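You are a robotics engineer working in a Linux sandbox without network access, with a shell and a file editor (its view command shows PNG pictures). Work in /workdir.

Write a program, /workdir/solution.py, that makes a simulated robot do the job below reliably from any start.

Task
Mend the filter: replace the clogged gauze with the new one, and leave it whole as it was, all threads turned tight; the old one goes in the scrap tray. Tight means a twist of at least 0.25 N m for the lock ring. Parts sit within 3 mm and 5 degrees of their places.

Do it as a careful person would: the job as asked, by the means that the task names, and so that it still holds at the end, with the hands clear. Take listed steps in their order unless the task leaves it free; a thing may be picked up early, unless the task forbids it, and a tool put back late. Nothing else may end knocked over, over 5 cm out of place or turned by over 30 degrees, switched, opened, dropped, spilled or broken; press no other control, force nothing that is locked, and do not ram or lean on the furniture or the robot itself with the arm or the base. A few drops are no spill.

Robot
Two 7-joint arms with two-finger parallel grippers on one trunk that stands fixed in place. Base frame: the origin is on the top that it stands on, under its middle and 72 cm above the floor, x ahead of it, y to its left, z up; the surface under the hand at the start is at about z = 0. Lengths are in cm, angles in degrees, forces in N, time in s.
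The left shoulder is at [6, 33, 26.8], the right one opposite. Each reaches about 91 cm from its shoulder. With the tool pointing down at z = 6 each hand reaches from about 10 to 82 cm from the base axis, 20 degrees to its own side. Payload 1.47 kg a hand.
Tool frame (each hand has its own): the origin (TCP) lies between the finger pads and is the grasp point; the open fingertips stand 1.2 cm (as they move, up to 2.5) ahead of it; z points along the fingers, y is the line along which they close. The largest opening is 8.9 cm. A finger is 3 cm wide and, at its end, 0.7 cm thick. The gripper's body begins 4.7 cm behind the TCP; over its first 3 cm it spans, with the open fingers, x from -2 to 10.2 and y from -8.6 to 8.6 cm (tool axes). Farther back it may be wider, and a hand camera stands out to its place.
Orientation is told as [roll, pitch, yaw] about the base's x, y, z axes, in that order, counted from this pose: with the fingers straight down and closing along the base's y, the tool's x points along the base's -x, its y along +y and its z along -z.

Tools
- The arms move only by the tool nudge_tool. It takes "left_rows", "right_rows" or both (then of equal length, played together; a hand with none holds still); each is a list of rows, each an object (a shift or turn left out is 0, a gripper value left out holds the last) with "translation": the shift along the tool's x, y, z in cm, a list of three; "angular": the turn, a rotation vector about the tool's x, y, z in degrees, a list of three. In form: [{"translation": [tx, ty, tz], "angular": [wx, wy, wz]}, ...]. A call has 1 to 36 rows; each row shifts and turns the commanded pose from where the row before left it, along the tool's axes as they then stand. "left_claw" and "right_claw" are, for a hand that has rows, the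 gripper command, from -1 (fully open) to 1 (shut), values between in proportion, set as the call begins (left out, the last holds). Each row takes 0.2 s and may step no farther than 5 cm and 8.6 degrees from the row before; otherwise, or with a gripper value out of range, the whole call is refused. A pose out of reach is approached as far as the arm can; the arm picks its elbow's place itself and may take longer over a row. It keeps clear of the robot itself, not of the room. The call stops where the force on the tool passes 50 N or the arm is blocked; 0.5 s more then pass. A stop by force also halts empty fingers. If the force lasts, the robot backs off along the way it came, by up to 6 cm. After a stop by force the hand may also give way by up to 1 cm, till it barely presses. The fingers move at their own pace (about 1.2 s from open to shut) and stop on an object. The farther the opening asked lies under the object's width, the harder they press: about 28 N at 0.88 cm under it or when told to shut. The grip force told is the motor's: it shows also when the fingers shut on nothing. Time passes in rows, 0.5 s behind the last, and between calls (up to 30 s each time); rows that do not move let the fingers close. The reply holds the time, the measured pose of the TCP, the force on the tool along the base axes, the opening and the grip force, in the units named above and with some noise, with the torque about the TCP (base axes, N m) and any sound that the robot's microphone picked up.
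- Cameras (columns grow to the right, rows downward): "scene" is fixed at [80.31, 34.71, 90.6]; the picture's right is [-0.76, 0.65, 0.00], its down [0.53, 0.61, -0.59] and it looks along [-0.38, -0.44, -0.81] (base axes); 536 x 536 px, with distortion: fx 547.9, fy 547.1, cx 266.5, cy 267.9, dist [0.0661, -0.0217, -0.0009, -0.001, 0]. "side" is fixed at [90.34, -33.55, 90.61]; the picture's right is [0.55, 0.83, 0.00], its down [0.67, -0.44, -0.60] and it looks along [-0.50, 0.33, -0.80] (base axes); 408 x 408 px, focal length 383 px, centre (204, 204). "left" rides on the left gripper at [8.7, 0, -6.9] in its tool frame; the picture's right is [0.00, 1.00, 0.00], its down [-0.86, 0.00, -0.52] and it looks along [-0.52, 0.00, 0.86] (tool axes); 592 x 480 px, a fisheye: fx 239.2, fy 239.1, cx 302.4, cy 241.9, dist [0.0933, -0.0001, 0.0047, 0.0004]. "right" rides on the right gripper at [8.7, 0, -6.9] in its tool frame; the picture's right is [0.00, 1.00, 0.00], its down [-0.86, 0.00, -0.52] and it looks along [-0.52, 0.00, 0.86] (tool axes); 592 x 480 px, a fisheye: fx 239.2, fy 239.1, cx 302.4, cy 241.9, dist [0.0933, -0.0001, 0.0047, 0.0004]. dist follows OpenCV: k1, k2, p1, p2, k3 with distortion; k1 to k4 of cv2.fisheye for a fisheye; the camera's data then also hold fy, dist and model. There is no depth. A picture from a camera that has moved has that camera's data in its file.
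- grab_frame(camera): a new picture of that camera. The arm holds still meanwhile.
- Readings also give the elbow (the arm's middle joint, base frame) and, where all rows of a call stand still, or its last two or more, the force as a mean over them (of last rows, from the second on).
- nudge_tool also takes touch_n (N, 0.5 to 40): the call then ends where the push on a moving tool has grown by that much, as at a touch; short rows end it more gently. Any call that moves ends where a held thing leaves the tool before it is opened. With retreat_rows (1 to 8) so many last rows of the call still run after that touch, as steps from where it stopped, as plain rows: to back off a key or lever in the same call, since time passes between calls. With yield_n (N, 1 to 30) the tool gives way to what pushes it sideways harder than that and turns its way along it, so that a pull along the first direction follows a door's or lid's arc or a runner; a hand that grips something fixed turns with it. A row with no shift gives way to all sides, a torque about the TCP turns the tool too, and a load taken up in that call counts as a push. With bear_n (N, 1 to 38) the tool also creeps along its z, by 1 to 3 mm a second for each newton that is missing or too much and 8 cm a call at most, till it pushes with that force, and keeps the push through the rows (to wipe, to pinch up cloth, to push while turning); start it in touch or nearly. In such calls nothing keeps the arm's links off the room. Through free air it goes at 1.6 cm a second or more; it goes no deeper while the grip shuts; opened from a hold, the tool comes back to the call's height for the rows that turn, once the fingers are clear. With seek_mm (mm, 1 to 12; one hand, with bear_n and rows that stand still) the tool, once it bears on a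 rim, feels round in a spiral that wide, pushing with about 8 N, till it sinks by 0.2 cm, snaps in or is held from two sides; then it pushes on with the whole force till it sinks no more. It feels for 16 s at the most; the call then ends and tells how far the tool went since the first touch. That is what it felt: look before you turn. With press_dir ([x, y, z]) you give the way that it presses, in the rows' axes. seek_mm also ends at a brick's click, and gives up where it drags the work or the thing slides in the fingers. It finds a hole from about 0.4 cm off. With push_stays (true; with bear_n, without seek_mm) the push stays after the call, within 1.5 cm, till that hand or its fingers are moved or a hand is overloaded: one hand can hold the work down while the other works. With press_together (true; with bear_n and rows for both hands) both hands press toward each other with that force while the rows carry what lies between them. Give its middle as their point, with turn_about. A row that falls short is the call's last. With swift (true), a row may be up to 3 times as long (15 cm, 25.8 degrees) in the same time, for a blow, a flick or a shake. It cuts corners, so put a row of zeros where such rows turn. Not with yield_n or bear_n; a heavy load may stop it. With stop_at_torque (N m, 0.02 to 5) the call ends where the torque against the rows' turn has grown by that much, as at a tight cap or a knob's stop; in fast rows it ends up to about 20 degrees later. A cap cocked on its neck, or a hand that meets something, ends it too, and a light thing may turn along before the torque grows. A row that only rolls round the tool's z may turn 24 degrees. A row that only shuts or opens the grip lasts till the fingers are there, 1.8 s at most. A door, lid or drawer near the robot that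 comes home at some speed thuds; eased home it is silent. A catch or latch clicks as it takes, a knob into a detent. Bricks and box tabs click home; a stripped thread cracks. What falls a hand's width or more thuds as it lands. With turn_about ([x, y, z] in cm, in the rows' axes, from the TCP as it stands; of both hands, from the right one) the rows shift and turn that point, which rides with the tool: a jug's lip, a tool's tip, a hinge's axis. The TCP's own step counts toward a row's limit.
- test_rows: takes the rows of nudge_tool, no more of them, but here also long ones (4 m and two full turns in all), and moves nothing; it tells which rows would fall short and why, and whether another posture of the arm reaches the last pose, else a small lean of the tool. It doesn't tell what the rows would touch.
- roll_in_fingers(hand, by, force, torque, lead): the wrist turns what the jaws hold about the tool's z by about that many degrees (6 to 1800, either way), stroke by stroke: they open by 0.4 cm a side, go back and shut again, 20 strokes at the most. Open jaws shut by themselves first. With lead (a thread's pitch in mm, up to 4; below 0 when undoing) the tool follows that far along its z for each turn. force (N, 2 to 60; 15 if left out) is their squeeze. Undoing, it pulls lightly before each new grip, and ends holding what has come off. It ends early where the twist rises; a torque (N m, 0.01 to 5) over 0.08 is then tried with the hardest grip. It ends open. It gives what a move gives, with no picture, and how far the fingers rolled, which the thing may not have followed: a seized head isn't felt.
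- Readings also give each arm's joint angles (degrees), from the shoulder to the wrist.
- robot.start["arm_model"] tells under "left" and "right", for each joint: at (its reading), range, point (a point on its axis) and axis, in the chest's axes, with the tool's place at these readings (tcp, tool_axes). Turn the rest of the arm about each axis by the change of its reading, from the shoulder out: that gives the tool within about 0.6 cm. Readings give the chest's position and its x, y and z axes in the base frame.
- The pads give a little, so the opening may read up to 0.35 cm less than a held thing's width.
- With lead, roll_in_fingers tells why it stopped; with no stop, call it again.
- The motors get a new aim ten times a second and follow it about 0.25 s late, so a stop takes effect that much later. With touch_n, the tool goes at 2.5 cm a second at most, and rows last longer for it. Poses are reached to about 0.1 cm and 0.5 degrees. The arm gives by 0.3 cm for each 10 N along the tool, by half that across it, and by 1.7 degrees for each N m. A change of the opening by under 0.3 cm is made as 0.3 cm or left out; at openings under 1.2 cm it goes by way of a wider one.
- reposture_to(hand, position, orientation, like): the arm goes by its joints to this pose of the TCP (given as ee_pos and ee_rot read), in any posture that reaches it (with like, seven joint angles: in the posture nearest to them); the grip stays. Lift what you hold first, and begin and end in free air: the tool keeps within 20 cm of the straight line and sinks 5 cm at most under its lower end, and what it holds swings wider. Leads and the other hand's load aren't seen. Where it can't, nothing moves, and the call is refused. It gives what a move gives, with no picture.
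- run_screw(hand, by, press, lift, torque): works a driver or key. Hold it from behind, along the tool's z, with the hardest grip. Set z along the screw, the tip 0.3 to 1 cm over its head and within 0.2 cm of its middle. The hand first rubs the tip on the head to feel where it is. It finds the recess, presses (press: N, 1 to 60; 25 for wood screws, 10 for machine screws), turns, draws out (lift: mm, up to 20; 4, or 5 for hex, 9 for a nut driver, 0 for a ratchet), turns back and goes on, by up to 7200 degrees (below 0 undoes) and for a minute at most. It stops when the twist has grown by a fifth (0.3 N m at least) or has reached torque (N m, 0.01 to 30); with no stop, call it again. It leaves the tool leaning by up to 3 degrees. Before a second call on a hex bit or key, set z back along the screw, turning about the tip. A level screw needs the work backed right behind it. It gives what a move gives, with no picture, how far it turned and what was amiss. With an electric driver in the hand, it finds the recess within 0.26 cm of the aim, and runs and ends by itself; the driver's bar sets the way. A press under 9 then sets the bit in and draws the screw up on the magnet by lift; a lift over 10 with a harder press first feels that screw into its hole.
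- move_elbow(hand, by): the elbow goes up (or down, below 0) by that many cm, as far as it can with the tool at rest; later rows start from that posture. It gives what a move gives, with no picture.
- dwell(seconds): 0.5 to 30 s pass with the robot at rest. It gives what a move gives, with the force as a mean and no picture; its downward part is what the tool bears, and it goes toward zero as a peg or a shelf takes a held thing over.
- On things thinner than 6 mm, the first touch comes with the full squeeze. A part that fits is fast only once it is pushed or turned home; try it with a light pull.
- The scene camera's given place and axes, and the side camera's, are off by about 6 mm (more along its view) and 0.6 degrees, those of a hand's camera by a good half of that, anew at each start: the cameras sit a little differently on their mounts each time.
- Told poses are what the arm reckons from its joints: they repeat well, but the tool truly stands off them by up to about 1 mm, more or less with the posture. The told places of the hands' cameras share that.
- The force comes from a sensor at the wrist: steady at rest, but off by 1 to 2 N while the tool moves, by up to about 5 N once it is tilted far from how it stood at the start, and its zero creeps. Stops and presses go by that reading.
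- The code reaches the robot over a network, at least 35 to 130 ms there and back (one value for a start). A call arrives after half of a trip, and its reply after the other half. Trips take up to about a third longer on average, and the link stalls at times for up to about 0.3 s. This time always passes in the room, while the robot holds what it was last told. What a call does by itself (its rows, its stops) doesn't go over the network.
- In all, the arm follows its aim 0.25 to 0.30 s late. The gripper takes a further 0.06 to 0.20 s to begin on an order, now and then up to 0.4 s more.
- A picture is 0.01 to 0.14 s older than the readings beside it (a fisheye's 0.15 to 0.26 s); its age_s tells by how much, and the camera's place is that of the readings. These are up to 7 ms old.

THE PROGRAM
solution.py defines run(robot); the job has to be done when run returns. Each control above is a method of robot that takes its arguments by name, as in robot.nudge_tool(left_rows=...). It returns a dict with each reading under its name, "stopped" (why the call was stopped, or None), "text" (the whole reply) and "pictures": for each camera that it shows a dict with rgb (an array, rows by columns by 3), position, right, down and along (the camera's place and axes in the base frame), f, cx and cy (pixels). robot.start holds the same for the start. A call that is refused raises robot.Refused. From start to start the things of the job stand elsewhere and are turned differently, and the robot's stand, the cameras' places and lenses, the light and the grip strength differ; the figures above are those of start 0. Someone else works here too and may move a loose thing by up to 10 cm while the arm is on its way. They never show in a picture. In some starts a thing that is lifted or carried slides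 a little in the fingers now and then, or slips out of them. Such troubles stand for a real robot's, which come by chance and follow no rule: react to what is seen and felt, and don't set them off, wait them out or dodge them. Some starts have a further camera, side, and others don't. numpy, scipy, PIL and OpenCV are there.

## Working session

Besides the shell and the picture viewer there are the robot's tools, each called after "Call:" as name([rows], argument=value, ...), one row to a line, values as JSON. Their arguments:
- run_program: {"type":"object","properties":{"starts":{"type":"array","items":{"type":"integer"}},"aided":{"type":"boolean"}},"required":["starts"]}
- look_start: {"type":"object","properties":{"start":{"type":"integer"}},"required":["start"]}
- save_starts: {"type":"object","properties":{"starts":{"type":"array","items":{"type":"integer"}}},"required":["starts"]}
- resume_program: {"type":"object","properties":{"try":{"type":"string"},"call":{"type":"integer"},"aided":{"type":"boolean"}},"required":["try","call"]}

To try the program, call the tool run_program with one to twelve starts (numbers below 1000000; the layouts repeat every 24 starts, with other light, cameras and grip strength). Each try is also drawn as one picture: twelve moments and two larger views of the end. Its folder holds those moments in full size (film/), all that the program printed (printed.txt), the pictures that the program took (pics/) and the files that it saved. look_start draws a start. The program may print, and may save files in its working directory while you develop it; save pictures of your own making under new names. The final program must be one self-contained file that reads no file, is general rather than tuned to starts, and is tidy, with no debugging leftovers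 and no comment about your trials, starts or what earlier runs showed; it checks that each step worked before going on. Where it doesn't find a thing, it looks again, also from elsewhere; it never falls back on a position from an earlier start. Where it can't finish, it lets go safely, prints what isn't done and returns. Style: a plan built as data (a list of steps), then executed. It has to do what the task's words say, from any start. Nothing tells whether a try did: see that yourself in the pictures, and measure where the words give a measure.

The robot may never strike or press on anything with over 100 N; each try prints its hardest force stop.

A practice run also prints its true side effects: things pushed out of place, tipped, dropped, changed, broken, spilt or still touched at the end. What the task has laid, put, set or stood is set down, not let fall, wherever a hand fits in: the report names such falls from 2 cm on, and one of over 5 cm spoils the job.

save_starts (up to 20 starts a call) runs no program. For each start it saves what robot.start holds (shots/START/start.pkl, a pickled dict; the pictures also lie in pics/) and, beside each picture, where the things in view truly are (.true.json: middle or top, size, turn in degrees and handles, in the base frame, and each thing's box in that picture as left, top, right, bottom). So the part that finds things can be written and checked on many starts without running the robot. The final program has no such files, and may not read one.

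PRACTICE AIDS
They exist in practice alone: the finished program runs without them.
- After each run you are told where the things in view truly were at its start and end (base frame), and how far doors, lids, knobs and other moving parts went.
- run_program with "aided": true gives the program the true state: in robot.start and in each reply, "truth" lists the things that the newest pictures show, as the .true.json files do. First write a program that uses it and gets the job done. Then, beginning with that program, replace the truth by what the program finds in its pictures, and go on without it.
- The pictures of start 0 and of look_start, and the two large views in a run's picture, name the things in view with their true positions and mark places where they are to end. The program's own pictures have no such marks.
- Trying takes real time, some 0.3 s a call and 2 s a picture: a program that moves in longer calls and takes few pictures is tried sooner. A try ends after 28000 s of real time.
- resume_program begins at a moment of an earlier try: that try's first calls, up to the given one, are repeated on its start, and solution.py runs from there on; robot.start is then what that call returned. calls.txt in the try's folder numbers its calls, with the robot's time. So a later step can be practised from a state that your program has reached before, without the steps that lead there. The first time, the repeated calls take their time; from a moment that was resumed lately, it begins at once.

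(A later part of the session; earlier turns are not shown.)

```bash
cd /workdir && cat src/5_job.py
```

```text
# ---------------------------------------------------------------- the job

# width: where it is gripped; bite: how far the fingertips reach below its top; radius and length: of its
# outline as it hangs in the hand; seat and height: its top in the filter and over what it is set down on.
Part = namedtuple("Part", "name shape width bite radius length seat height")
ROD = Part("magnet rod", "knob", 2.4, 1.45, 1.2, 6.1, 16.9, 6.6)
CANISTER = Part("canister", "canister", 4.35, 3.55, 3.0, 9.0, 15.2, 7.8)
BAFFLE = Part("flow baffle", "baffle", 3.15, 0.8, 1.6, 1.8, 13.9, 1.8)
OLD_GAUZE = Part("clogged gauze", "gauze", 2.9, 2.75, 1.5, 5.8, 12.8, 5.8)
NEW_GAUZE = Part("new gauze", "gauze", 2.9, 2.75, 1.5, 5.8, 12.8, 5.8)

# The places that take parts: the shape and the height of their mouth, and the blocks that they fill.
MOUTHS = {"filter": ("cup", 8.2), "stand": ("stand", 3.0), "tray": (None, 0.4)}
FIXTURES = {"filter": [(0, 8.2, 2.8), (BOARD_HALF, 1.5), ((8.0, 0.0), 6.0, 1.8)],
            "stand": [(0, 3.0, 2.4)], "tray": [(TRAY_HALF, 2.5)]}
RING_WIDTH, RING_SWING, RING_RUN, RING_TIGHT = 5.9, 20, 1250, 0.45
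FINGERTIP, OPENING = 2.4, 2.2
LEANS = (0.0, 20.0, -25.0, 45.0, 55.0)
LOOSEN, TIGHTEN = 1, -1

# top: the middle of the upright part's top in the tool frame.
Hold = namedtuple("Hold", "hand part lean top")


def hold_on(hand, part, lean):
    """The hold that takes an upright part with the lowest corner of the pads."""
    slant = np.sin(np.radians(lean))
    depth = part.bite - 1.5 * abs(slant) * (1 - abs(slant))
    return Hold(hand, part, lean, depth * tool_axes(0.0, lean)[2] + (-1.5 * slant, 0, FINGERTIP))


def load_of(hold):
    """The held part as a capsule in the tool frame."""
    part, down = hold.part, -tool_axes(0.0, hold.lean)[2]
    depths = min(part.radius, part.length / 2), max(part.length - 0.7 * part.radius, part.length / 2)
    return [(*(hold.top + down * depth for depth in depths), part.radius + 0.2)]


def top_at(part, place):
    return part.seat if place == "filter" else part.height + (place == "tray") * MOUTHS["tray"][1]


def rise(part):
    """How far a part is lifted straight up."""
    return 9.0 - FINGERTIP + part.bite


def held_pose(hold, xy, top, yaw):
    """The tool's pose that has the top of the held part at a spot."""
    axes = tool_axes(yaw, hold.lean)
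    return at_height(xy, top) - axes @ hold.top, axes


def look_pose(xy, z, yaw, lean=0.0, aside=0.0):
    """The tool's pose at a height from which its camera looks at a spot."""
    aside = aside + np.maximum(10 * np.sin(np.radians(lean)), 0)
    return at_height(xy + aside[..., None] * heading(yaw), z), tool_axes(yaw, lean)


def ring_pose(xy, azimuth, back=0.0, lift=0.0):
    """The tool's pose that holds the lock ring from the side."""
    axes = tool_axes(azimuth, 45.0)
    return at_height(xy + back * heading(azimuth), 7.7 + lift) - 0.3 * axes[..., 0] - axes[..., 2], axes


def sweep(xy, yaw, turns):
    """The tool's poses as its fingertips on the lock ring go from each of some turns to the next."""
    angles = [a for ends in zip(turns, turns[1:]) for a in np.linspace(*ends, int(np.ptp(ends) / 30), endpoint=False)]
    return [(at_height(xy, 10.8), tool_axes(yaw + angle)) for angle in angles + [turns[-1]]]


def spiral():
    """Small offsets in the order in which they are tried."""
    yield np.zeros(2)
    for radius, count in ((0.13, 6), (0.26, 10), (0.4, 14)):
        yield from radius * heading(np.arange(count) * 360 / count)


class Job:
    def __init__(self, robot):
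        self.drv = Driver(robot)
        self.room = self.drv.room
        self.views = [self.drv.view(camera, picture) for camera, picture in robot.start["pictures"].items()]
        self.fixed_cameras = [camera for camera in robot.start["pictures"] if camera not in HANDS]
        self.places = {}  # the filter, the stand, the tray and each part's spot on the table: x, y, turn
        self.where = {**dict.fromkeys((OLD_GAUZE, BAFFLE, CANISTER, ROD), "filter"), NEW_GAUZE: NEW_GAUZE.name}
        self.last_hand = None

    # ------------------------------------------------------------ finding things

    def furnish(self):
        """Tell the room what stands where."""
        blocks = {name: [(place, *block) for block in FIXTURES[name]]
                  for name, place in self.places.items() if name in FIXTURES}
        for part, name in self.where.items():
            if name in self.places:
                blocks.setdefault(name, []).append((self.places[name], 0, top_at(part, name), part.radius))
        self.room.blocks = blocks

    def set_place(self, name, xy, angle=None):
        self.places[name] = np.r_[xy[:2], self.places[name][2] if angle is None else angle]
        self.furnish()

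    def survey(self):
        """Look over the table from above and note what stands where."""
        for hand in HANDS * 2 + (None,):
            self.room.table = find_table(self.views)
            self.room.leaflet = find_leaflet(self.views, self.room.table)
            self.drv.fence_in()
            if hand:
                self.look_around(hand, self.views, *self.room.table)
        self.search("filter", self.views, *self.room.table)
        self.turn_board(self.views)
        self.drv.choose_homes(self.places["filter"][:2])
        for name in ("tray", "stand", NEW_GAUZE.name):
            self.search(name, self.views, *self.room.table)

    def turn_board(self, views):
        xy = self.places["filter"][:2]
        self.set_place("filter", xy, find_turn(views, self.room, LOOKS["board"], xy))

    def look_around(self, hand, views, low, high):
        """Add a picture from high up of the part of an area that some views show least."""
        drv, arm = self.drv, self.drv.arms[hand]
        points = grid(np.maximum(low, self.room.table[0]) + 2, np.minimum(high, self.room.table[1]), 4.0)
        known = sum((v.sees(points) & ~self.room.hides(v.eye, points)) * (np.linalg.norm(points - v.eye, axis=2) < 65)
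                    for v in views).ravel()
        q = arm.random_postures(drv.rng, 3000)
        place, axes = arm.pose(q)
        slack = Space(arm, self.room, drv.balls(other_hand(hand)), drv.hand_balls(hand)).slack(q)
        good = (slack > 4) & between(place[:, 2], 32, 48) & (np.abs(q[:, [2, 4]]).max(1) < 50)
        if good.any():
            q, place, axes = q[good], place[good], axes[good]
            rays = points.reshape(-1, 3) - (place + axes @ (8.7, 0, -6.9))[:, None]
            ranges = np.linalg.norm(rays, axis=2)
            shown = (np.einsum("nij,nj->ni", rays, axes @ (-0.3, 0, 0.95)) > 0.72 * ranges) & (ranges < 65)
            effort = np.abs(q - drv.posture(hand))[:, :6].sum(1)
            drv.travel(hand, q[(shown @ 0.3 ** known / len(known) - effort / 5000).argmax()])
            views.append(drv.look(hand))

    def search(self, name, views, low, high):
        """Find a thing in an area, with more views if these do not show it."""
        for hand in HANDS * 3:
            score, place = find_thing(views, self.room, LOOKS[name], low, high, ignore=(name,))
            if score > 0.28:
                return self.set_place(name, place, place[2])
            self.look_around(hand, views, low, high)
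        raise Trouble(f"the {name} is not found")

    def find_again(self, name, view):
        """Find a thing that is not where it was, from new pictures alone."""
        views, xy = [view] + [self.drv.look(camera) for camera in self.fixed_cameras], self.places[name][:2]
        try:
            self.search(name, views, xy - 16, xy + 16)
        except Trouble:
            self.search(name, views, *self.room.table)

    def calibrate(self):
        """Learn how each hand's camera sits on its mount, from views of the rod's knob from several sides."""
        drv, views = self.drv, []
        options = np.array([(yaw, lean) for yaw in YAWS[::2] for lean in (0.0, 25.0)])
        for hand in sorted(set(HANDS) - set(drv.mounts)):
            sightings, apart = [], np.full(len(options), 180.0)
            drv.grip(hand, 6.0)
            for height in (10, 6, 13, 7, 10, 8, 12):
                xy = self.places["filter"][:2]
                work = Work(hand, lambda o: [look_pose(xy, ROD.seat + height, o[:, 0], o[:, 1])], options,
                            hand_shape(6.0), liking=apart / 50 - options[:, 1] / 20)
                if len(sightings) == 5 or drv.stance(work).slack < 0:
                    continue
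                apart = np.minimum(apart, np.abs(wrapped(options[:, 0] - drv.take(work)[0])))
                views.append(drv.look(hand))
                found = find_round(views[-1], ROD.shape, xy, ROD.seat, 3.0)
                if found is not None:
                    sightings.append((views[-1], at_height(found, ROD.seat)))
                    self.set_place("filter", found)
            if len(sightings) >= 4:
                mount, spots = fit_mount(sightings)
                if np.ptp(spots, axis=0).max() > 0.25:
                    raise Trouble(f"the {hand} camera's views of the knob do not agree")
                self.set_place("filter", spots.mean(0))
                drv.mounts[hand], self.last_hand = mount, hand
        if not drv.mounts:
            raise Trouble("no hand sees the knob")
        self.turn_board(self.views + views)

    def mouth(self, place):
        """The shape and the height of the topmost thing at a place."""
        tops = [(top_at(part, place), part.shape) for part, at in self.where.items() if at == place]
        return max(tops)[::-1] if tops else MOUTHS.get(place, (None, 0.0))

    def measure(self, view, place):
        """Where a close view shows a place to be, or None."""
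        xy, (shape, z) = self.places[place][:2], self.mouth(place)
        if shape:
            return find_round(view, shape, xy, z, 1.2 if place == "filter" else 3.0)
        if place == "tray":
            score, found = find_thing([view], self.room, LOOKS[place], xy - 16, xy + 16, ignore=(place,))
            return found[:2] if score > 0.28 else None
        points = grid(xy - 3, xy + 3, 0.5)
        return xy if (view.shows("other", points) * view.sees(points)).mean() < 0.2 else None

    def visit(self, place, work_at):
        """Bring a hand to where a work at a place begins, and measure the place; returns the option chosen."""
        for _ in range(4):
            work, expected = work_at(self.places[place][:2]), self.places[place][:2]
            option = self.drv.take(work)
            view = self.drv.look(work.hand)
            found = self.measure(view, place)
            if found is not None:
                self.set_place(place, found)
                if np.linalg.norm(found - expected) < 1.5:
                    return option
            elif place not in self.room.blocks:
                raise Trouble("the spot on the table is taken")
            elif place != "filter":
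                self.find_again(place, view)
        raise Trouble(f"the {place} is not seen as it should be")

    # ------------------------------------------------------------ moving parts

    def part_work(self, hold, place, xy, options=YAWS, liking=0.0):
        """The work of taking or leaving a part at a place; options are yaws, or spots with yaws."""
        part, top = hold.part, top_at(hold.part, place)

        def script(o):
            spot, yaw = (xy, o) if o.ndim == 1 else (o[:, :2], o[:, 2])
            return ([held_pose(hold, spot, top + share * rise(part), yaw) for share in (0, 0.5, 1)]
                    + [look_pose(spot, top + 9, yaw, hold.lean, 1.5 * part.radius)])

        return Work(hold.hand, script, options, hand_shape(part.width + OPENING) + load_of(hold), (place,), liking)

    def choose_hold(self, part, places):
        """The hold that has most room at some places, and that room."""
        choices = []
        for lean in LEANS:
            for hand in self.drv.mounts:
                hold = hold_on(hand, part, lean)
                stances = [self.drv.stance(self.part_work(hold, p, self.places[p][:2])) for p in places]
                worth = min(s.score for s in stances) + 0.4 * (hand == self.last_hand) - abs(lean) / 70
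                choices.append((worth, min(s.slack for s in stances), hold))
            _, slack, hold = max(choices, key=lambda choice: choice[0])
            if slack > 1.0:
                break
        return hold, slack

    def free_spot(self, hold):
        """A bare spot on the table for a part, near the filter and out of the way of the other work."""
        room, drv = self.room, self.drv
        points = grid(room.table[0] + 7, room.table[1] - 6, 3.0)
        bare = np.max([v.shows("table", points) * v.sees(points) for v in self.views], axis=0) > 0.5
        feet = np.vstack([Space.MAST[:4]] + [arm.link_balls[0] for arm in drv.arms.values()])
        apart = np.minimum.reduce([room.things_distance(points), room.walls_distance(points),
                                   gaps(points, np.zeros(points.shape[1]), feet[:, :3], feet[:, 3]).min(2)])
        spots, apart = points[bare & (apart > 6)][:, :2], apart[bare & (apart > 6)]
        liking = (np.minimum(apart, 10) - 0.4 * np.linalg.norm(spots - self.places["filter"][:2], axis=1)) / 5
        best = np.argsort(-liking)[:24]
        options = np.array([(*spots[i], yaw) for i in best for yaw in YAWS[::4]])
        work = self.part_work(hold, hold.part.name, None, options, np.repeat(liking[best], len(YAWS[::4])))
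        return drv.stance(work).option[:2]

    def carry(self, part, goal):
        """Take a part from where it is to the filter, the stand, the tray or the table."""
        if self.where[part] == goal:
            return
        hold, slack = self.choose_hold(part, [self.where[part]] + [goal] * (goal != "table"))
        if slack < 0 and goal != "table" and part != ROD:
            self.carry(part, "table")
            hold, _ = self.choose_hold(part, [self.where[part], goal])
        self.last_hand, origin = hold.hand, self.where[part]
        self.pick(hold)
        try:
            self.put(hold, goal)
        except Trouble:
            if self.where[part] is None:
                self.put(hold, origin if part == ROD else "table")
            raise

    def pick(self, hold):
        drv, hand, part, place = self.drv, hold.hand, hold.part, self.where[hold.part]
        drv.grip(hand, part.width + OPENING)
        yaw = self.visit(place, lambda xy: self.part_work(hold, place, xy))

        def pose(lift):
            return held_pose(hold, self.places[place][:2], top_at(part, place) + lift, yaw)

        drv.move(hand, *pose(rise(part)))
        try:
            drv.settle(hand, *pose(part.bite + 0.8), within=0.15)
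            if drv.move(hand, *pose(0), step=0.5, touch_n=3):
                raise Trouble(f"the fingers meet something at the {part.name}")
            drv.settle(hand, *pose(0))
            if abs(drv.grip(hand, part.width - 0.45) - part.width) > 0.25:
                raise Trouble(f"the {part.name} is not in the fingers")
            if part == BAFFLE and place == "filter":  # a twist frees it from the gauze that clings to it
                yaw += 23
                drv.move(hand, *pose(-0.08), turn_step=2.0)
            if (drv.move(hand, *pose(1.3), step=0.1, touch_n=5)
                    or drv.move(hand, *pose(rise(part)), step=0.5, touch_n=5)):
                drv.move(hand, *pose(0), step=0.15, touch_n=3)
                raise Trouble(f"the {part.name} does not come free")
        except Trouble:
            drv.grip(hand, part.width + OPENING)
            drv.move(hand, *pose(rise(part)), step=0.6)
            raise
        drv.load[hand], self.where[part] = load_of(hold), None
        if place == part.name:
            del self.places[place]
        self.furnish()

    def put(self, hold, goal):
        drv, hand, part = self.drv, hold.hand, hold.part
        place = part.name if goal == "table" else goal
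        if goal == "table":
            self.set_place(place, self.free_spot(hold), 0.0)
        yaw = self.visit(place, lambda xy: self.part_work(hold, place, xy))
        xy, top = self.places[place][:2], top_at(part, place)

        def pose(lift, offset=0.0):
            return held_pose(hold, xy + offset, top + lift, yaw)

        drv.move(hand, *pose(rise(part)))
        clear = self.mouth(place)[1] + part.length - top + 0.5
        for offset in spiral():
            drv.settle(hand, *pose(clear, offset))
            drv.move(hand, *pose(-0.5, offset), step=0.15, touch_n=2)
            short = drv.pose(hand)[0][2] - pose(0)[0][2]
            self.log("put", part.name, offset.round(2), "short", round(short, 2))
            if short < 0.4:
                break
            clear = min(clear, short + 0.35)
            drv.move(hand, *pose(short + 0.35, offset), step=0.1)
        else:
            drv.move(hand, *pose(rise(part)), step=0.5)
            raise Trouble(f"the {part.name} does not go in")
        drv.grip(hand, part.width + OPENING)
        drv.load[hand], self.where[part] = [], place
        self.furnish()
        drv.move(hand, *pose(part.bite + 0.8, offset), step=0.6)
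        drv.move(hand, *pose(rise(part)))
        self.visit(place, lambda xy: self.part_work(hold, place, xy, np.array([yaw])))

    # ------------------------------------------------------------ the lock ring

    def side_work(self, hand, xy, sense):
        """The work of turning the ring a little with a grip from the side; options are the wrist's azimuths."""
        way_out = ((0, 0), (3, 0), (3, 6), (3, 12))
        steps = [(sense * RING_SWING, *step) for step in way_out[::-1]] + [(0, *step) for step in way_out]
        return Work(hand, lambda o: [ring_pose(xy, o + swing, back, lift) for swing, back, lift in steps],
                    YAWS, hand_shape(7.5), ("filter",))

    def spin_work(self, hand, xy, stroke):
        """The work of spinning the ring from above; options are the yaws in the middle of a stroke."""
        return Work(hand, lambda o: (sweep(xy, o, (stroke / 2, -stroke / 2, 0))
                                     + [look_pose(xy, CANISTER.seat + height, o) for height in (2, 9)]),
                    YAWS[::2], hand_shape(5.3), ("filter",))

    def best_stance(self, work_of):
        """The best stance of either hand for a work at the filter, and that hand."""
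        stances = {hand: self.drv.stance(work_of(hand, self.places["filter"][:2])) for hand in self.drv.mounts}
        hand = max(stances, key=lambda hand: stances[hand].score + 0.3 * (hand == self.last_hand))
        return stances[hand], hand

    def twists(self, hand):
        """Some readings of the torque on a tool at rest about the filter's axis."""
        drv, readings = self.drv, []
        for _ in range(3):
            drv.rest()
            lever, force = (drv.pose(hand)[0][:2] - self.places["filter"][:2]) / 100, drv.read(hand, "contact_force")
            readings.append(drv.read(hand, "torque")[2] + lever[0] * force[1] - lever[1] * force[0])
        self.log("twist", np.round(readings, 2))
        return np.array(readings)

    def wrench_ring(self, sense):
        """Grip the ring from the side and break it loose or turn it tight."""
        drv = self.drv
        self.last_hand = hand = self.best_stance(lambda hand, xy: self.side_work(hand, xy, sense))[1]
        drv.grip(hand, 7.5)
        azimuth = self.visit("filter", lambda xy: self.side_work(hand, xy, sense))
        xy = self.places["filter"][:2]
        drv.settle(hand, *ring_pose(xy, azimuth, 3, 9), within=0.2)
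        try:
            if any(drv.move(hand, *ring_pose(xy, azimuth, back), step=0.5, touch_n=4) for back in (3, 0)):
                raise Trouble("the fingers meet something at the lock ring")
            drv.settle(hand, *ring_pose(xy, azimuth))
            zero, firm = self.twists(hand).mean(), 0
            if abs(drv.grip(hand, RING_WIDTH - 1.0) - RING_WIDTH) > 0.25:
                raise Trouble("the lock ring is not in the fingers")
            if sense == LOOSEN:
                azimuth += RING_SWING
                if drv.move(hand, *ring_pose(xy, azimuth), turn_step=1.0):
                    raise Trouble("the lock ring does not come loose")
                return
            for azimuth in azimuth - np.arange(1, RING_SWING + 1):
                drv.move(hand, *ring_pose(xy, azimuth))
                firm += np.sum(self.twists(hand) - zero > RING_TIGHT)
                if firm >= 3:
                    return
            raise Trouble("the lock ring does not get tight")
        finally:
            drv.grip(hand, 7.5)
            drv.move(hand, *ring_pose(xy, azimuth, 3, max(drv.pose(hand)[0][2] - ring_pose(xy, 0.0)[0][2], 0)), step=1.0)
            drv.move(hand, *ring_pose(xy, azimuth, 3, 12))

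    def spin_ring(self, sense):
        """Run the loose ring off, or down to its seat, with the fingertips on its top."""
        for stroke in (300, 240, 180, 120, 60):
            stance, hand = self.best_stance(lambda hand, xy: self.spin_work(hand, xy, stroke))
            if stance.slack > 1.0:
                break
        self.last_hand, turned = hand, 0
        while turned < (RING_RUN if sense == LOOSEN else 1.5 * RING_RUN):
            strokes, seated = self.stroke_ring(hand, sense, stroke, -(-RING_RUN // stroke) - turned // stroke)
            turned += strokes * stroke
            if seated:
                return
        if sense == TIGHTEN:
            raise Trouble("the lock ring does not come to its seat")

    def stroke_ring(self, hand, sense, stroke, count):
        """Spin the ring while the arm has room, by up to count strokes; returns how many, and if it is seated."""
        drv = self.drv
        drv.grip(hand, 5.3)
        yaw = self.visit("filter", lambda xy: self.spin_work(hand, xy, stroke))
        xy, half = self.places["filter"][:2], sense * stroke / 2
        space, at = drv.space(self.spin_work(hand, xy, stroke)), 0.0
        drv.settle(hand, *look_pose(xy, 18.5, yaw), within=0.1)
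        try:
            if drv.move(hand, *look_pose(xy, 12.2, yaw), step=0.5, touch_n=3):
                raise Trouble("the fingers meet the canister")
            drv.grip(hand, 4.95)
            for done in range(1, max(count, 1) + 1):
                drv.roll(hand, -half - at)
                at = -half
                drv.settle(hand, *look_pose(xy, 12.0, yaw + at), within=0.08)
                drv.move(hand, *look_pose(xy, 10.2, yaw + at), step=0.2, touch_n=3)
                stopped = drv.roll(hand, 2 * half, bear_n=6, **({"stop_at_torque": 0.12} if sense == TIGHTEN else {}))
                place, axes = drv.pose(hand)
                at = wrapped(np.degrees(np.arctan2(-axes[0, 1], axes[1, 1])) - yaw)
                self.log("stroke", stroke, round(place[2], 2), stopped, drv.posture(hand).round())
                drv.move(hand, *look_pose(xy, 12.2, yaw + at), step=0.4)
                if sense == TIGHTEN and stopped and place[2] < 10.95:
                    return done, True
                if space.follow(drv.posture(hand), sweep(xy, yaw, (at, -half, half)))[0] < 0:
                    break
            return done, False
        finally:
            drv.grip(hand, 5.6)
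            drv.move(hand, *look_pose(xy, CANISTER.seat + 9, yaw + at), step=1.5)

    def stand_clear(self):
        for hand in (self.last_hand, other_hand(self.last_hand)) if self.last_hand else ():
            self.drv.park(hand)

    def log(self, *words):
        pass


# After a trouble a step is tried again, beginning so many steps back.
Step = namedtuple("Step", "title action arguments back", defaults=((), 0))
PLAN = [
    Step("look over the table", Job.survey),
    Step("learn how the hand cameras sit", Job.calibrate),
    Step("put the magnet rod in its stand", Job.carry, (ROD, "stand")),
    Step("break the lock ring loose", Job.wrench_ring, (LOOSEN,)),
    Step("run the lock ring off", Job.spin_ring, (LOOSEN,)),
    Step("set the canister and ring aside", Job.carry, (CANISTER, "table"), back=1),
    Step("set the flow baffle aside", Job.carry, (BAFFLE, "table")),
    Step("put the clogged gauze in the scrap tray", Job.carry, (OLD_GAUZE, "tray")),
    Step("fit the new gauze", Job.carry, (NEW_GAUZE, "filter")),
    Step("fit the flow baffle", Job.carry, (BAFFLE, "filter")),
    Step("fit the canister and ring", Job.carry, (CANISTER, "filter")),
    Step("run the lock ring on", Job.spin_ring, (TIGHTEN,)),
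    Step("tighten the lock ring", Job.wrench_ring, (TIGHTEN,), back=1),
    Step("fit the magnet rod", Job.carry, (ROD, "filter")),
    Step("take the hands away", Job.stand_clear),
]


def run(robot):
    job, troubles, number = Job(robot), [0] * len(PLAN), 0
    while number < len(PLAN):
        step = PLAN[number]
        try:
            job.log("STEP", step.title)
            step.action(job, *step.arguments)
            number += 1
        except Trouble as trouble:
            troubles[number] += 1
            print(f"Trouble with the step '{step.title}': {trouble}.")
            if troubles[number] > 3:
                print("Not done: " + "; ".join(step.title for step in PLAN[number:]) + ".")
                return
            number -= step.back
    print("The filter is mended.")
```

```bash
cd /workdir && cat dev/aid.py && cat dev/fake.py && cat dev/common.py
```

```text
# ---- development aids
import pickle, time, traceback, sys, zlib
np.set_printoptions(precision=2, suppress=True, linewidth=200)
SHOTS = []
LOG = open('log.txt', 'w')
NAMES = {'knob':['magnet rod'],'canister':['filter canister'],'baffle':['flow baffle'],'gauze':['gauze','clogged gauze'],'stand':['magnet stand'],'cup':[]}
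TRUE = {'magnet rod':'magnet rod','canister':'filter canister','flow baffle':'flow baffle','clogged gauze':'clogged gauze','new gauze':'gauze'}
def log(*w): print(*w, file=LOG, flush=True)
class Spy:
    def __init__(s, robot):
        s.r=robot; s.start=robot.start; s.Refused=robot.Refused; s.n=0; s.truth=robot.start.get('truth'); s.t=0; s.seen={}
    def __getattr__(s, name):
        def call(**kw):
            s.n+=1
            try: r=getattr(s.r,name)(**kw)
            except s.r.Refused as e:
                log('   #%d REFUSED'%s.n,name,str(e)[:150]); raise
            s.t=r.get('t',s.t)
            if name=='grab_frame':
                s.truth=r.get('truth'); s.pic=r['pictures'][kw['camera']]
                for t in things(s):
                    if 'centre' in t and t['name'] in ('gauze','magnet stand','scrap tray','leaflet') and t['centre'][2]<3.2:
                        o=s.seen.get(t['name'])
                        if o is not None and np.linalg.norm(np.subtract(o,t['centre']))>0.6: log('   #%d MOVED'%s.n,t['name'],o,t['centre']); print('MOVED',t['name'],o,t['centre'],'call',s.n)
                        s.seen[t['name']]=t['centre']
            extra=[l for l in r['text'].split('\n') if l and not l.startswith(('t:','left_','right_','chest','left joints','right joints','head pan'))]
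            if name!='grab_frame' and extra and not (('touch_n' in kw and 'changed by as much' in extra[0] or 'torque grew' in extra[0]) and len(extra)==1):
                log('   #%d'%s.n,name,' | '.join(extra)[:300])
            if name=='reposture_to':
                e=np.array(r[kw['hand']+'_joint angles'])-kw['like']
                if np.abs(e).max()>15: log('   #%d posture off'%s.n,np.round(kw['like']),e.round())
            return r
        return call
def things(spy):
    T=spy.truth or []
    return T.get('things',T) if isinstance(T,dict) else T
def small(pic):
    p=dict(pic); p['jpg']=cv2.imencode('.png',np.asarray(p.pop('rgb'),np.uint8))[1]; return p
Job.log=lambda s,*w: log('#%d t%.0f'%(s.drv.robot.n,s.drv.robot.t),*w)
AXIS=[]; HOLD={}
_measure=Job.measure
def measure(s,view,place):
    xy=s.places[place][:2]; shape,z=s.mouth(place); spy=s.drv.robot
    found=_measure(s,view,place)
    c=[np.r_[t['centre'][:2],t['foot_top_z'][1],t['tilt']] for t in things(spy) if t['name'] in NAMES.get(shape,['scrap tray'] if place=='tray' else [])]
    if shape=='cup' and AXIS: c=[np.r_[AXIS[0],z,0]]
    true=min(c,key=lambda p:np.linalg.norm(p[:3]-np.r_[xy,z])) if c else None
    if shape=='knob' and not AXIS and true is not None: AXIS.append(true[:2])
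    SHOTS[-1].update(kind='measure',place=place,shape=shape,xy=xy,top=z,true=true,found=found)
    score=fit_outline(view,SHAPES[shape],at_height(xy if found is None else found,z),0.3)[1] if shape else 0
    s.log('measure',place,shape,'expected',xy,z,'true',true,'error',None if found is None or true is None else found-true[:2],'found',found,'score %.2f'%score)
    return found
Job.measure=measure
def inhand(drv,hand):
    hold=HOLD.get(hand)
    if not hold or not drv.load[hand]: return
    p,R=drv.pose(hand)
    for t in things(drv.robot):
        if t['name']==TRUE[hold.part.name]:
            up=tool_axes(0.0,hold.lean)[2]
            off=R.T@(np.array(t['centre'])-p)-(hold.top-up*t['size'][2]/2)
            SHOTS[-1].update(hold=tuple(hold[:1])+(tuple(hold.part),)+tuple(hold[2:]),off=off,tilt=t['tilt'])
            w='inhand',hold.part.name,'lean',hold.lean,'off',off,'tilt',t['tilt'],'width',drv.read(hand,'width')
            log('#%d'%drv.robot.n,*w)
            if np.abs(off).max()>0.33 or t['tilt']>2: print('SLID',*w,'call',drv.robot.n)
_pick=Job.pick
def pick(s,hold):
    s.log('hold',hold.hand,hold.part.name,hold.lean); HOLD[hold.hand]=hold
    _pick(s,hold); s.drv.look(hold.hand)
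Job.pick=pick
_take=Driver.take
def take(s,work):
    o=_take(s,work); log('   took',work.hand,'option',o,'slack %.1f'%s.slack_ahead(work,o),s.posture(work.hand).round(),'strain %.0f'%s.arms[work.hand].strain(s.posture(work.hand)[None])[0]); return o
Driver.take=take
_survey=Job.survey
def survey(s):
    _survey(s); s.log('survey',s.room.table.ravel(),s.room.leaflet,s.places)
_cal=Job.calibrate
def calibrate(s):
    _cal(s); s.log('mounts',s.drv.mounts,s.places['filter'])
PLAN=[p._replace(action={_survey:survey,_cal:calibrate}.get(p.action,p.action)) for p in PLAN]
_fm=fit_mount
def fit_mount(sg):
    r=_fm(sg); log('   leftover %.2f of %d'%(np.ptp(r[1],axis=0).max(),len(sg))); return r
_look=Driver.look
def look(s,camera):
    v=_look(s,camera)
    SHOTS.append(dict(kind='any',camera=camera,pic=small(s.robot.pic),truth=things(s.robot),n=s.robot.n,mount=s.mounts.get(camera),pose=s.pose(camera) if camera in HANDS else None,balls=np.vstack([Space.MAST]+[s.balls(h) for h in HANDS])))
    if camera in HANDS: inhand(s,camera)
    return v
Driver.look=look
_run=run
def run(robot):
    spy=Spy(robot); t0=time.process_time()
    try: _run(spy)
    except Exception: traceback.print_exc(file=sys.stdout)
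    print('calls',spy.n,'t %.0f'%spy.t,'cpu %.0f'%(time.process_time()-t0))
    pickle.dump(SHOTS,open('shots.pkl','wb'))
# kinematic stand-in for the robot: tests the planning on the layouts, with the true places
import sys,time,pickle
src=''.join(open('/workdir/src/'+f).read() for f in sorted(__import__('os').listdir('/workdir/src')) if f.endswith('.py'))
exec(src); exec(open('/workdir/dev/truth.py').read())
np.set_printoptions(precision=1,suppress=True,linewidth=200)
rooms=pickle.load(open('/workdir/dev/rooms.pkl','rb'))
class Fake:
    class Refused(Exception): pass
    def __init__(s,n):
        s.start=pickle.load(open(f'/workdir/shots/{n}/start.pkl','rb')); s.A={h:Arm(s.start,h) for h in HANDS}
        s.q={h:np.array(s.start[h+'_joint angles'],float) for h in HANDS}; s.w={h:8.9 for h in HANDS}; s.n=0; s.swings=0; s.tz=0; s.ring=0
    def reply(s,stopped=None):
        s.n+=1; r={'stopped':stopped}
        for h in HANDS:
            p,R=s.A[h].pose(s.q[h])
            r.update({h+'_ee_pos':p[0],h+'_ee_rot':Rotation.from_matrix(R[0]@TOOL_DOWN).as_euler('xyz',degrees=True),h+'_joint angles':s.q[h],h+'_width':s.w[h],h+'_contact_force':np.zeros(3),h+'_torque':np.array([0,0,s.tz])})
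        return r
    def dwell(s,seconds): s.tz+=0.03; return s.reply()
    def reposture_to(s,hand,position,orientation,like): s.q[hand]=np.array(like); s.swings+=1; return s.reply()
    def nudge_tool(s,**kw):
        h='left' if 'left_rows' in kw else 'right'; A=s.A[h]; p,R=[x[0] for x in A.pose(s.q[h])]
        if h+'_claw' in kw:
            w=(1-kw[h+'_claw'])*4.45
            s.w[h]=next((x for x,d in ((2.4,.45),(4.35,.45),(3.15,.45),(2.9,.45),(5.9,1)) if abs(w+d-x)<1e-3),w)
        for row in kw[h+'_rows']:
            p=p+R@np.array(row.get('translation',[0,0,0]),float); R=R@Rotation.from_rotvec(row.get('angular',[0,0,0]),degrees=True).as_matrix()
            q,ok=A.solve(s.q[h],p,R); s.q[h]=q[0]
            if not ok[0]: print('   !! unreachable',h,p,q[0]); return s.reply('blocked')
        if 'stop_at_torque' in kw:
            s.ring+=abs(sum(r['angular'][2] for r in kw[h+'_rows']))
            if s.ring>1090: return s.reply('torque')
        return s.reply()
class Bare:
    def shows(s,c,p): return np.ones(p.shape[:2])
    def sees(s,p): return np.ones(p.shape[:2],bool)
def test(n,verbose=False,move=None):
    T=truth_of(n); out=[]; F=Fake(n)
    def survey(s):
        s.room.table,s.room.leaflet=rooms[n]; s.views=[Bare()]
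        if T['leaflet'] is not None: s.room.leaflet=T['leaflet']
        s.drv.fence_in(); s.drv.choose_homes(T['filter'][:2])
        if verbose: print(s.drv.homes,[a.fence for a in s.drv.arms.values()])
        for k in ('filter','tray','stand','new gauze'):
            p=T[k] if T[k] is not None else print('no',k)
            s.set_place(k,p,p[2])
        s.drv.mounts={h:np.zeros(6) for h in HANDS}
        if move: move(s)
    Job.measure=lambda s,v,p:s.places[p][:2]
    Driver.look=lambda s,c:None
    Driver.view=lambda s,c,p:None
    Job.log=lambda s,*w: (print(*w) if verbose else None, out.append('|') if w[0]=='STEP' else None)
    def take(s,work):
        o=_take(s,work); sl=s.slack_ahead(work,o); st=s.arms[work.hand].strain(s.posture(work.hand)[None])[0]
        if verbose: print('   took',work.hand,work.near,o,'%.1f'%sl,s.posture(work.hand).round())
        out.append('%s%.1f'%(work.hand[0],sl)+('*'*int(st/80))); return o
    Driver.take=take
    def pick(s,hold):
        if hold.lean: out.append('L%d'%hold.lean)
        _pick(s,hold)
    Job.pick=pick
    PLAN[0]=PLAN[0]._replace(action=survey); PLAN[1]=PLAN[1]._replace(action=lambda s:None)
    t0=time.time(); run(F); print(n,' '.join(out),'swings',F.swings,'%.0fs'%(time.time()-t0),flush=True)
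_take=Driver.take; _pick=Job.pick
if __name__=='__main__':
    for n in sys.argv[1:]: test(int(n),len(sys.argv)==2)
import sys,pickle,time,glob,os,json
import numpy as np, cv2
exec(''.join(open('/workdir/src/'+f).read() for f in ('1_body.py','2_room.py','3_sight.py')))
np.set_printoptions(precision=2,suppress=True,linewidth=200)
def sheet(ims,c,out='view/a.png'):
    ims=list(ims)
    while len(ims)%c: ims.append(np.zeros_like(ims[0]))
    cv2.imwrite(out,np.vstack([np.hstack(ims[i:i+c]) for i in range(0,len(ims),c)]))
def shots(r): return pickle.load(open(r+'/shots.pkl','rb'))
def view_of(s,fix=True):
    p=dict(s['pic']); p['rgb']=cv2.imdecode(p.pop('jpg'),1)
    if fix and s['pose'] is not None: p['position']=s['pose'][0]+s['pose'][1]@(8.67,0,-6.92)
    return View(p,s['balls'],np.zeros(6) if s['mount'] is None else s['mount'])
def runs(*pats): return [r for p in pats for r in sorted(glob.glob('runs/'+p+'_*')) if os.path.exists(r+'/shots.pkl')]
def crop(v,P,half=50,k=3,pts=None):
    c=v.pixels(np.array(P,float)[None])[0]
    M=np.float32([[k,0,k*half-k*c[0]],[0,k,k*half-k*c[1]]])
    im=cv2.warpAffine(v.rgb.astype(np.uint8)[...,::-1].copy(),M,(2*half*k,2*half*k),flags=cv2.INTER_CUBIC)
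    if pts is not None:
        for u in v.pixels(pts): cv2.circle(im,tuple(np.round(M@np.r_[u,1]).astype(int)),1,(255,0,255),-1)
    return im
```

```bash
cd /workdir && ls -t dev | head -30 && cat dev/x0.py && for f in $(ls -t dev/x*.py | head -3); do echo "== $f"; cat $f; done; ls runs | tail -30
```

```text
g9.py
f4.py
g8.py
common.py
g7.py
g6.py
g5.py
x5.py
g4.py
g3.py
x4.py
x3.py
g2.py
g1.py
aid.py
x2.py
x1.py
x0.py
f3.py
fake.py
f2.py
f1.py
t9.py
t8.py
t7.py
t6.py
t5.py
t4.py
e22.py
e21.py

np.set_printoptions(precision=2, suppress=True, linewidth=220)
def things(r):
    T=r.get('truth') or []
    return T.get('things',T) if isinstance(T,dict) else T
def true(robot,cam,name):
    for t in things(robot.grab_frame(camera=cam)):
        if t['name']==name: return t
def tz(d,h,xy):
    lever,force=(d.pose(h)[0][:2]-xy)/100,d.read(h,'contact_force')
    return d.read(h,'torque')[2]+lever[0]*force[1]-lever[1]*force[0]
def az(d,h):
    a=d.pose(h)[1]; return np.degrees(np.arctan2(-a[0,1],a[1,1]))
== dev/x5.py

def run(robot):
    d=Driver(robot); h='right'
    def st(tag):
        T={t['name']:t for t in things(robot.grab_frame(camera=h))}
        print('   ',tag,[(n[-8:],T[n]['centre'],T[n]['yaw'],T[n]['tilt']) for n in ('filter canister','lock ring','flow baffle','gauze') if n in T],'F',d.read(h,'contact_force'),'T',d.read(h,'torque'),flush=True)
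        return T
    hold=hold_on(h,CANISTER,0.0); yaw=15.0; xy=np.array([21.19,25.04])
    pose=lambda lift,off=0.0,t=0.0: held_pose(hold,xy+off,15.2+lift,yaw+t)
    short=lambda: round(d.pose(h)[0][2]-pose(0)[0][2],2)
    st('start')
    d.move(h,*pose(rise(CANISTER))); d.settle(h,*pose(8.2)); st('clear')
    d.move(h,*pose(4),step=0.15,touch_n=2); st('at %s'%short())
    d.move(h,*pose(3),step=0.15,touch_n=2); st('at %s'%short())
    d.move(h,*pose(-0.5),step=0.15,touch_n=2); st('blocked %s'%short())
    for t in (5,11,-11):
        s=short()
        if s<0.2: break
        d.move(h,*pose(s+0.5),step=0.15); d.settle(h,*pose(s+0.5,0.0,t)); st('up')
        d.move(h,*pose(-0.5,0.0,t),step=0.15,touch_n=2); st('twist %s blocked %s'%(t,short()))
    d.move(h,*pose(8.2),step=0.3,touch_n=6); st('out')
    for off in ((0,0),(0.2,0),(-0.2,0),(0,0.2),(0,-0.2),(0.4,0),(-0.4,0),(0,0.4),(0,-0.4)):
        off=np.array(off,float)
        d.settle(h,*pose(8.2,off)); d.move(h,*pose(-0.5,off),step=0.15,touch_n=2); st('off %s blocked %s'%(off,short()))
        s=d.move(h,*pose(8.2,off),step=0.3,touch_n=6); print(s)
== dev/x4.py

def run(robot):
    d=Driver(robot); h='right'; rng=np.random.default_rng(2)
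    def st(tag):
        T={t['name']:t for t in things(robot.grab_frame(camera=h))}
        b,g=T['flow baffle'],T['clogged gauze']
        print('   ',tag,'baffle',b['centre'],b['tilt'],'gauze',g['centre'],g['tilt'],'rel',b['yaw']-g['yaw'],'F',d.read(h,'contact_force'),'w',d.read(h,'width'),flush=True)
        return b,g
    def path(poses,**o):
        start,now=d.aim[h]; rows=[]
        for p,a in poses:
            rows.append({'translation':(now.T@(p-start)).tolist(),'angular':Rotation.from_matrix(now.T@a).as_rotvec(degrees=True).tolist()}); start,now=p,a
        d.aim[h]=(start,now); return d.nudge(h,rows,**o)
    yaw=az(d,h); xy0=np.array([41.03,-15.03])
    for trial in range(26):
        bite=1.4
        hold=hold_on(h,BAFFLE._replace(bite=bite),0.0)
        xy=xy0+rng.normal(0,0.08,2)
        pose=lambda lift,off=0.0,t=0.0: held_pose(hold,xy+off,13.9+lift,yaw+t)
        print('trial',trial,'off',xy-xy0)
        d.move(h,*pose(bite+0.8)); d.move(h,*pose(0),step=0.5,touch_n=3); d.settle(h,*pose(0))
        d.grip(h,2.7)
        s=d.move(h,*pose(0.95),step=0.1,touch_n=5); b,g=st('higher %s'%bool(s))
        for r in (0.35,0.6,0.9):
            if g['centre'][2]<10.05: break
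            s=path([pose(0.95,r*min(k/3,1,(18-k)/3)*heading(k*30.)) for k in range(1,19)],touch_n=4); b,g=st('orbit %s %s'%(r,bool(s)))
        yaw-=b['yaw']-g['yaw']; d.move(h,*pose(1.0))
        d.move(h,*pose(-0.5),step=0.15,touch_n=2); print('   short %.2f'%(d.pose(h)[0][2]-pose(0)[0][2]))
        d.grip(h,5.35); d.move(h,*pose(bite+0.8),step=0.6); yaw=az(d,h) if abs(yaw)<40 else 0.0
== dev/x3.py

def run(robot):
    d=Driver(robot); h='right'
    def st(tag):
        T={t['name']:t for t in things(robot.grab_frame(camera=h))}
        print('   ',tag,[(n[:4],T[n]['centre'],T[n]['yaw'],T[n]['tilt']) for n in ('flow baffle','clogged gauze') if n in T],'F',d.read(h,'contact_force'),'T',d.read(h,'torque'),flush=True)
        return T
    hold=hold_on(h,BAFFLE,0.0); yaw0=az(d,h)
    T=st('start')
    xy0=np.array([41.07,-15.09])
    for twist,off in ((23,(0,0)),(0,(0,0)),(-23,(0,0)),(11,(0,0)),(23,(-0.1,0.1)),(0,(0,0))):
        xy=xy0+off; yaw=yaw0
        pose=lambda lift: held_pose(hold,xy,13.9+lift,yaw)
        print('twist',twist,'off',off)
        d.settle(h,*pose(1.6),within=0.15); d.move(h,*pose(0),step=0.5,touch_n=3); d.settle(h,*pose(0))
        d.grip(h,2.7); st('gripped')
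        if twist:
            yaw+=twist; d.move(h,*pose(-0.08),turn_step=2.0); st('twisted')
        d.move(h,*pose(0.95),step=0.1,touch_n=5); d.rest(); T=st('lifted')
        d.move(h,*pose(-0.5),step=0.15,touch_n=2); print('   short',d.pose(h)[0][2]-pose(0)[0][2])
        d.grip(h,5.35); d.move(h,*pose(1.6),step=0.6); st('released')
024_start4
024_start5
024_start7
025_start1
026_start1
027_start14
028_start1
029_start14
030_start11
031_start1
031_start11
032_start11
033_start11
034_start24
034_start26
034_start27
034_start28
034_start29
034_start31
034_start33
034_start36
034_start38
034_start39
034_start41
034_start45
035_start24
036_start24
037_start24
038_start24
039_start28
```

View /workdir/start0/pics/000_scene.png

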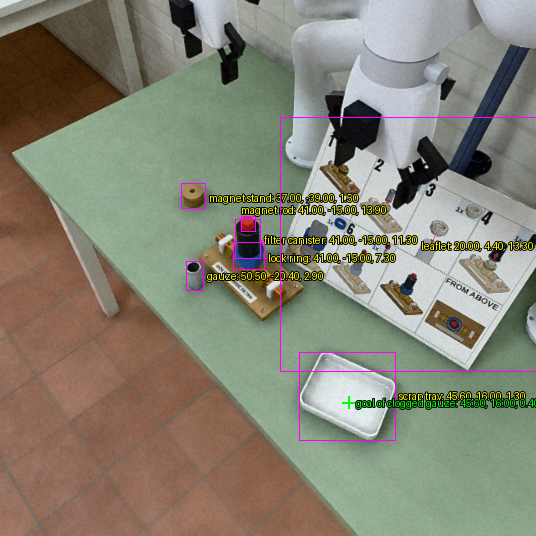

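```bash
cd /workdir && grep -h "SLID" runs/034_*/printed.txt | head -30; for r in runs/034_*; do echo "== $r"; grep -h "Trouble\|Not done\|mended\|calls" $r/printed.txt | head -8; done; grep -h " put " runs/034_*/log.txt | awk '{print $4,$5}' | sort | uniq -c
```

```text
SLID inhand magnet rod lean -25.0 off [ 0.05  0.03 -0.07] tilt 3 width 2.35 call 667
SLID inhand canister lean 0.0 off [-0.13 -0.08  0.97] tilt 1 width 4.23 call 739
SLID inhand magnet rod lean 0.0 off [-0.01  0.04  0.45] tilt 0 width 2.39 call 89
SLID inhand magnet rod lean 0.0 off [-0.05 -0.01  0.51] tilt 0 width 2.39 call 94
== runs/034_start24
Trouble with the step 'put the clogged gauze in the scrap tray': the clogged gauze is not in the fingers.
Trouble with the step 'put the clogged gauze in the scrap tray': the clogged gauze is not in the fingers.
Trouble with the step 'put the clogged gauze in the scrap tray': the clogged gauze is not in the fingers.
Trouble with the step 'put the clogged gauze in the scrap tray': the clogged gauze is not in the fingers.
Not done: put the clogged gauze in the scrap tray; fit the new gauze; fit the flow baffle; fit the canister and ring; run the lock ring on; tighten the lock ring; fit the magnet rod; take the hands away.
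calls 275 t 459 cpu 18
== runs/034_start26
The filter is mended.
calls 460 t 737 cpu 25
== runs/034_start27
Trouble with the step 'break the lock ring loose': the fingers meet something at the lock ring.
Trouble with the step 'fit the magnet rod': the magnet rod does not go in.
The filter is mended.
calls 788 t 1142 cpu 31
== runs/034_start28
The filter is mended.
calls 837 t 1168 cpu 31
== runs/034_start29
The filter is mended.
calls 719 t 1047 cpu 32
== runs/034_start31
The filter is mended.
calls 527 t 799 cpu 28
== runs/034_start33
The filter is mended.
calls 506 t 794 cpu 24
== runs/034_start36
Trouble with the step 'fit the canister and ring': the canister does not go in.
calls 965 t 1244 cpu 24
== runs/034_start38
Trouble with the step 'look over the table': the filter is not found.
Trouble with the step 'put the clogged gauze in the scrap tray': the filter is not seen as it should be.
Trouble with the step 'put the clogged gauze in the scrap tray': the filter is not seen as it should be.
Trouble with the step 'put the clogged gauze in the scrap tray': the filter is not seen as it should be.
Trouble with the step 'put the clogged gauze in the scrap tray': the filter is not seen as it should be.
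Not done: put the clogged gauze in the scrap tray; fit the new gauze; fit the flow baffle; fit the canister and ring; run the lock ring on; tighten the lock ring; fit the magnet rod; take the hands away.
calls 389 t 557 cpu 34
== runs/034_start39
Trouble with the step 'fit the new gauze': the right arm has no room to work.
Trouble with the step 'fit the new gauze': the right arm has no room to work.
Trouble with the step 'fit the new gauze': the right arm has no room to work.
Trouble with the step 'fit the new gauze': the right arm has no room to work.
Not done: fit the new gauze; fit the flow baffle; fit the canister and ring; run the lock ring on; tighten the lock ring; fit the magnet rod; take the hands away.
calls 321 t 508 cpu 32
== runs/034_start41
Trouble with the step 'set the flow baffle aside': the right arm has no room to work.
Trouble with the step 'set the flow baffle aside': the left arm has no room to work.
Trouble with the step 'set the flow baffle aside': the left arm has no room to work.
Trouble with the step 'set the flow baffle aside': the left arm has no room to work.
Not done: set the flow baffle aside; put the clogged gauze in the scrap tray; fit the new gauze; fit the flow baffle; fit the canister and ring; run the lock ring on; tighten the lock ring; fit the magnet rod; take the hands away.
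calls 362 t 589 cpu 22
== runs/034_start45
The filter is mended.
calls 728 t 1092 cpu 41
     15 canister [
      3 canister [-0.06
      3 canister [-0.07
      6 canister [-0.08
      5 canister [-0.09
      3 canister [-0.13
      6 canister [-0.21
      5 canister [-0.25
      3 canister [-0.26
      6 canister [-0.36
      3 canister [-0.4
     21 canister [0.
      4 canister [0.07
      3 canister [0.08
      3 canister [0.09
      5 canister [0.13
      3 canister [0.21
      3 canister [0.25
      3 canister [0.26
      3 canister [0.36
      3 canister [0.4
      9 clogged gauze
     26 flow baffle
    103 magnet rod
     37 new gauze
     29 put the
```

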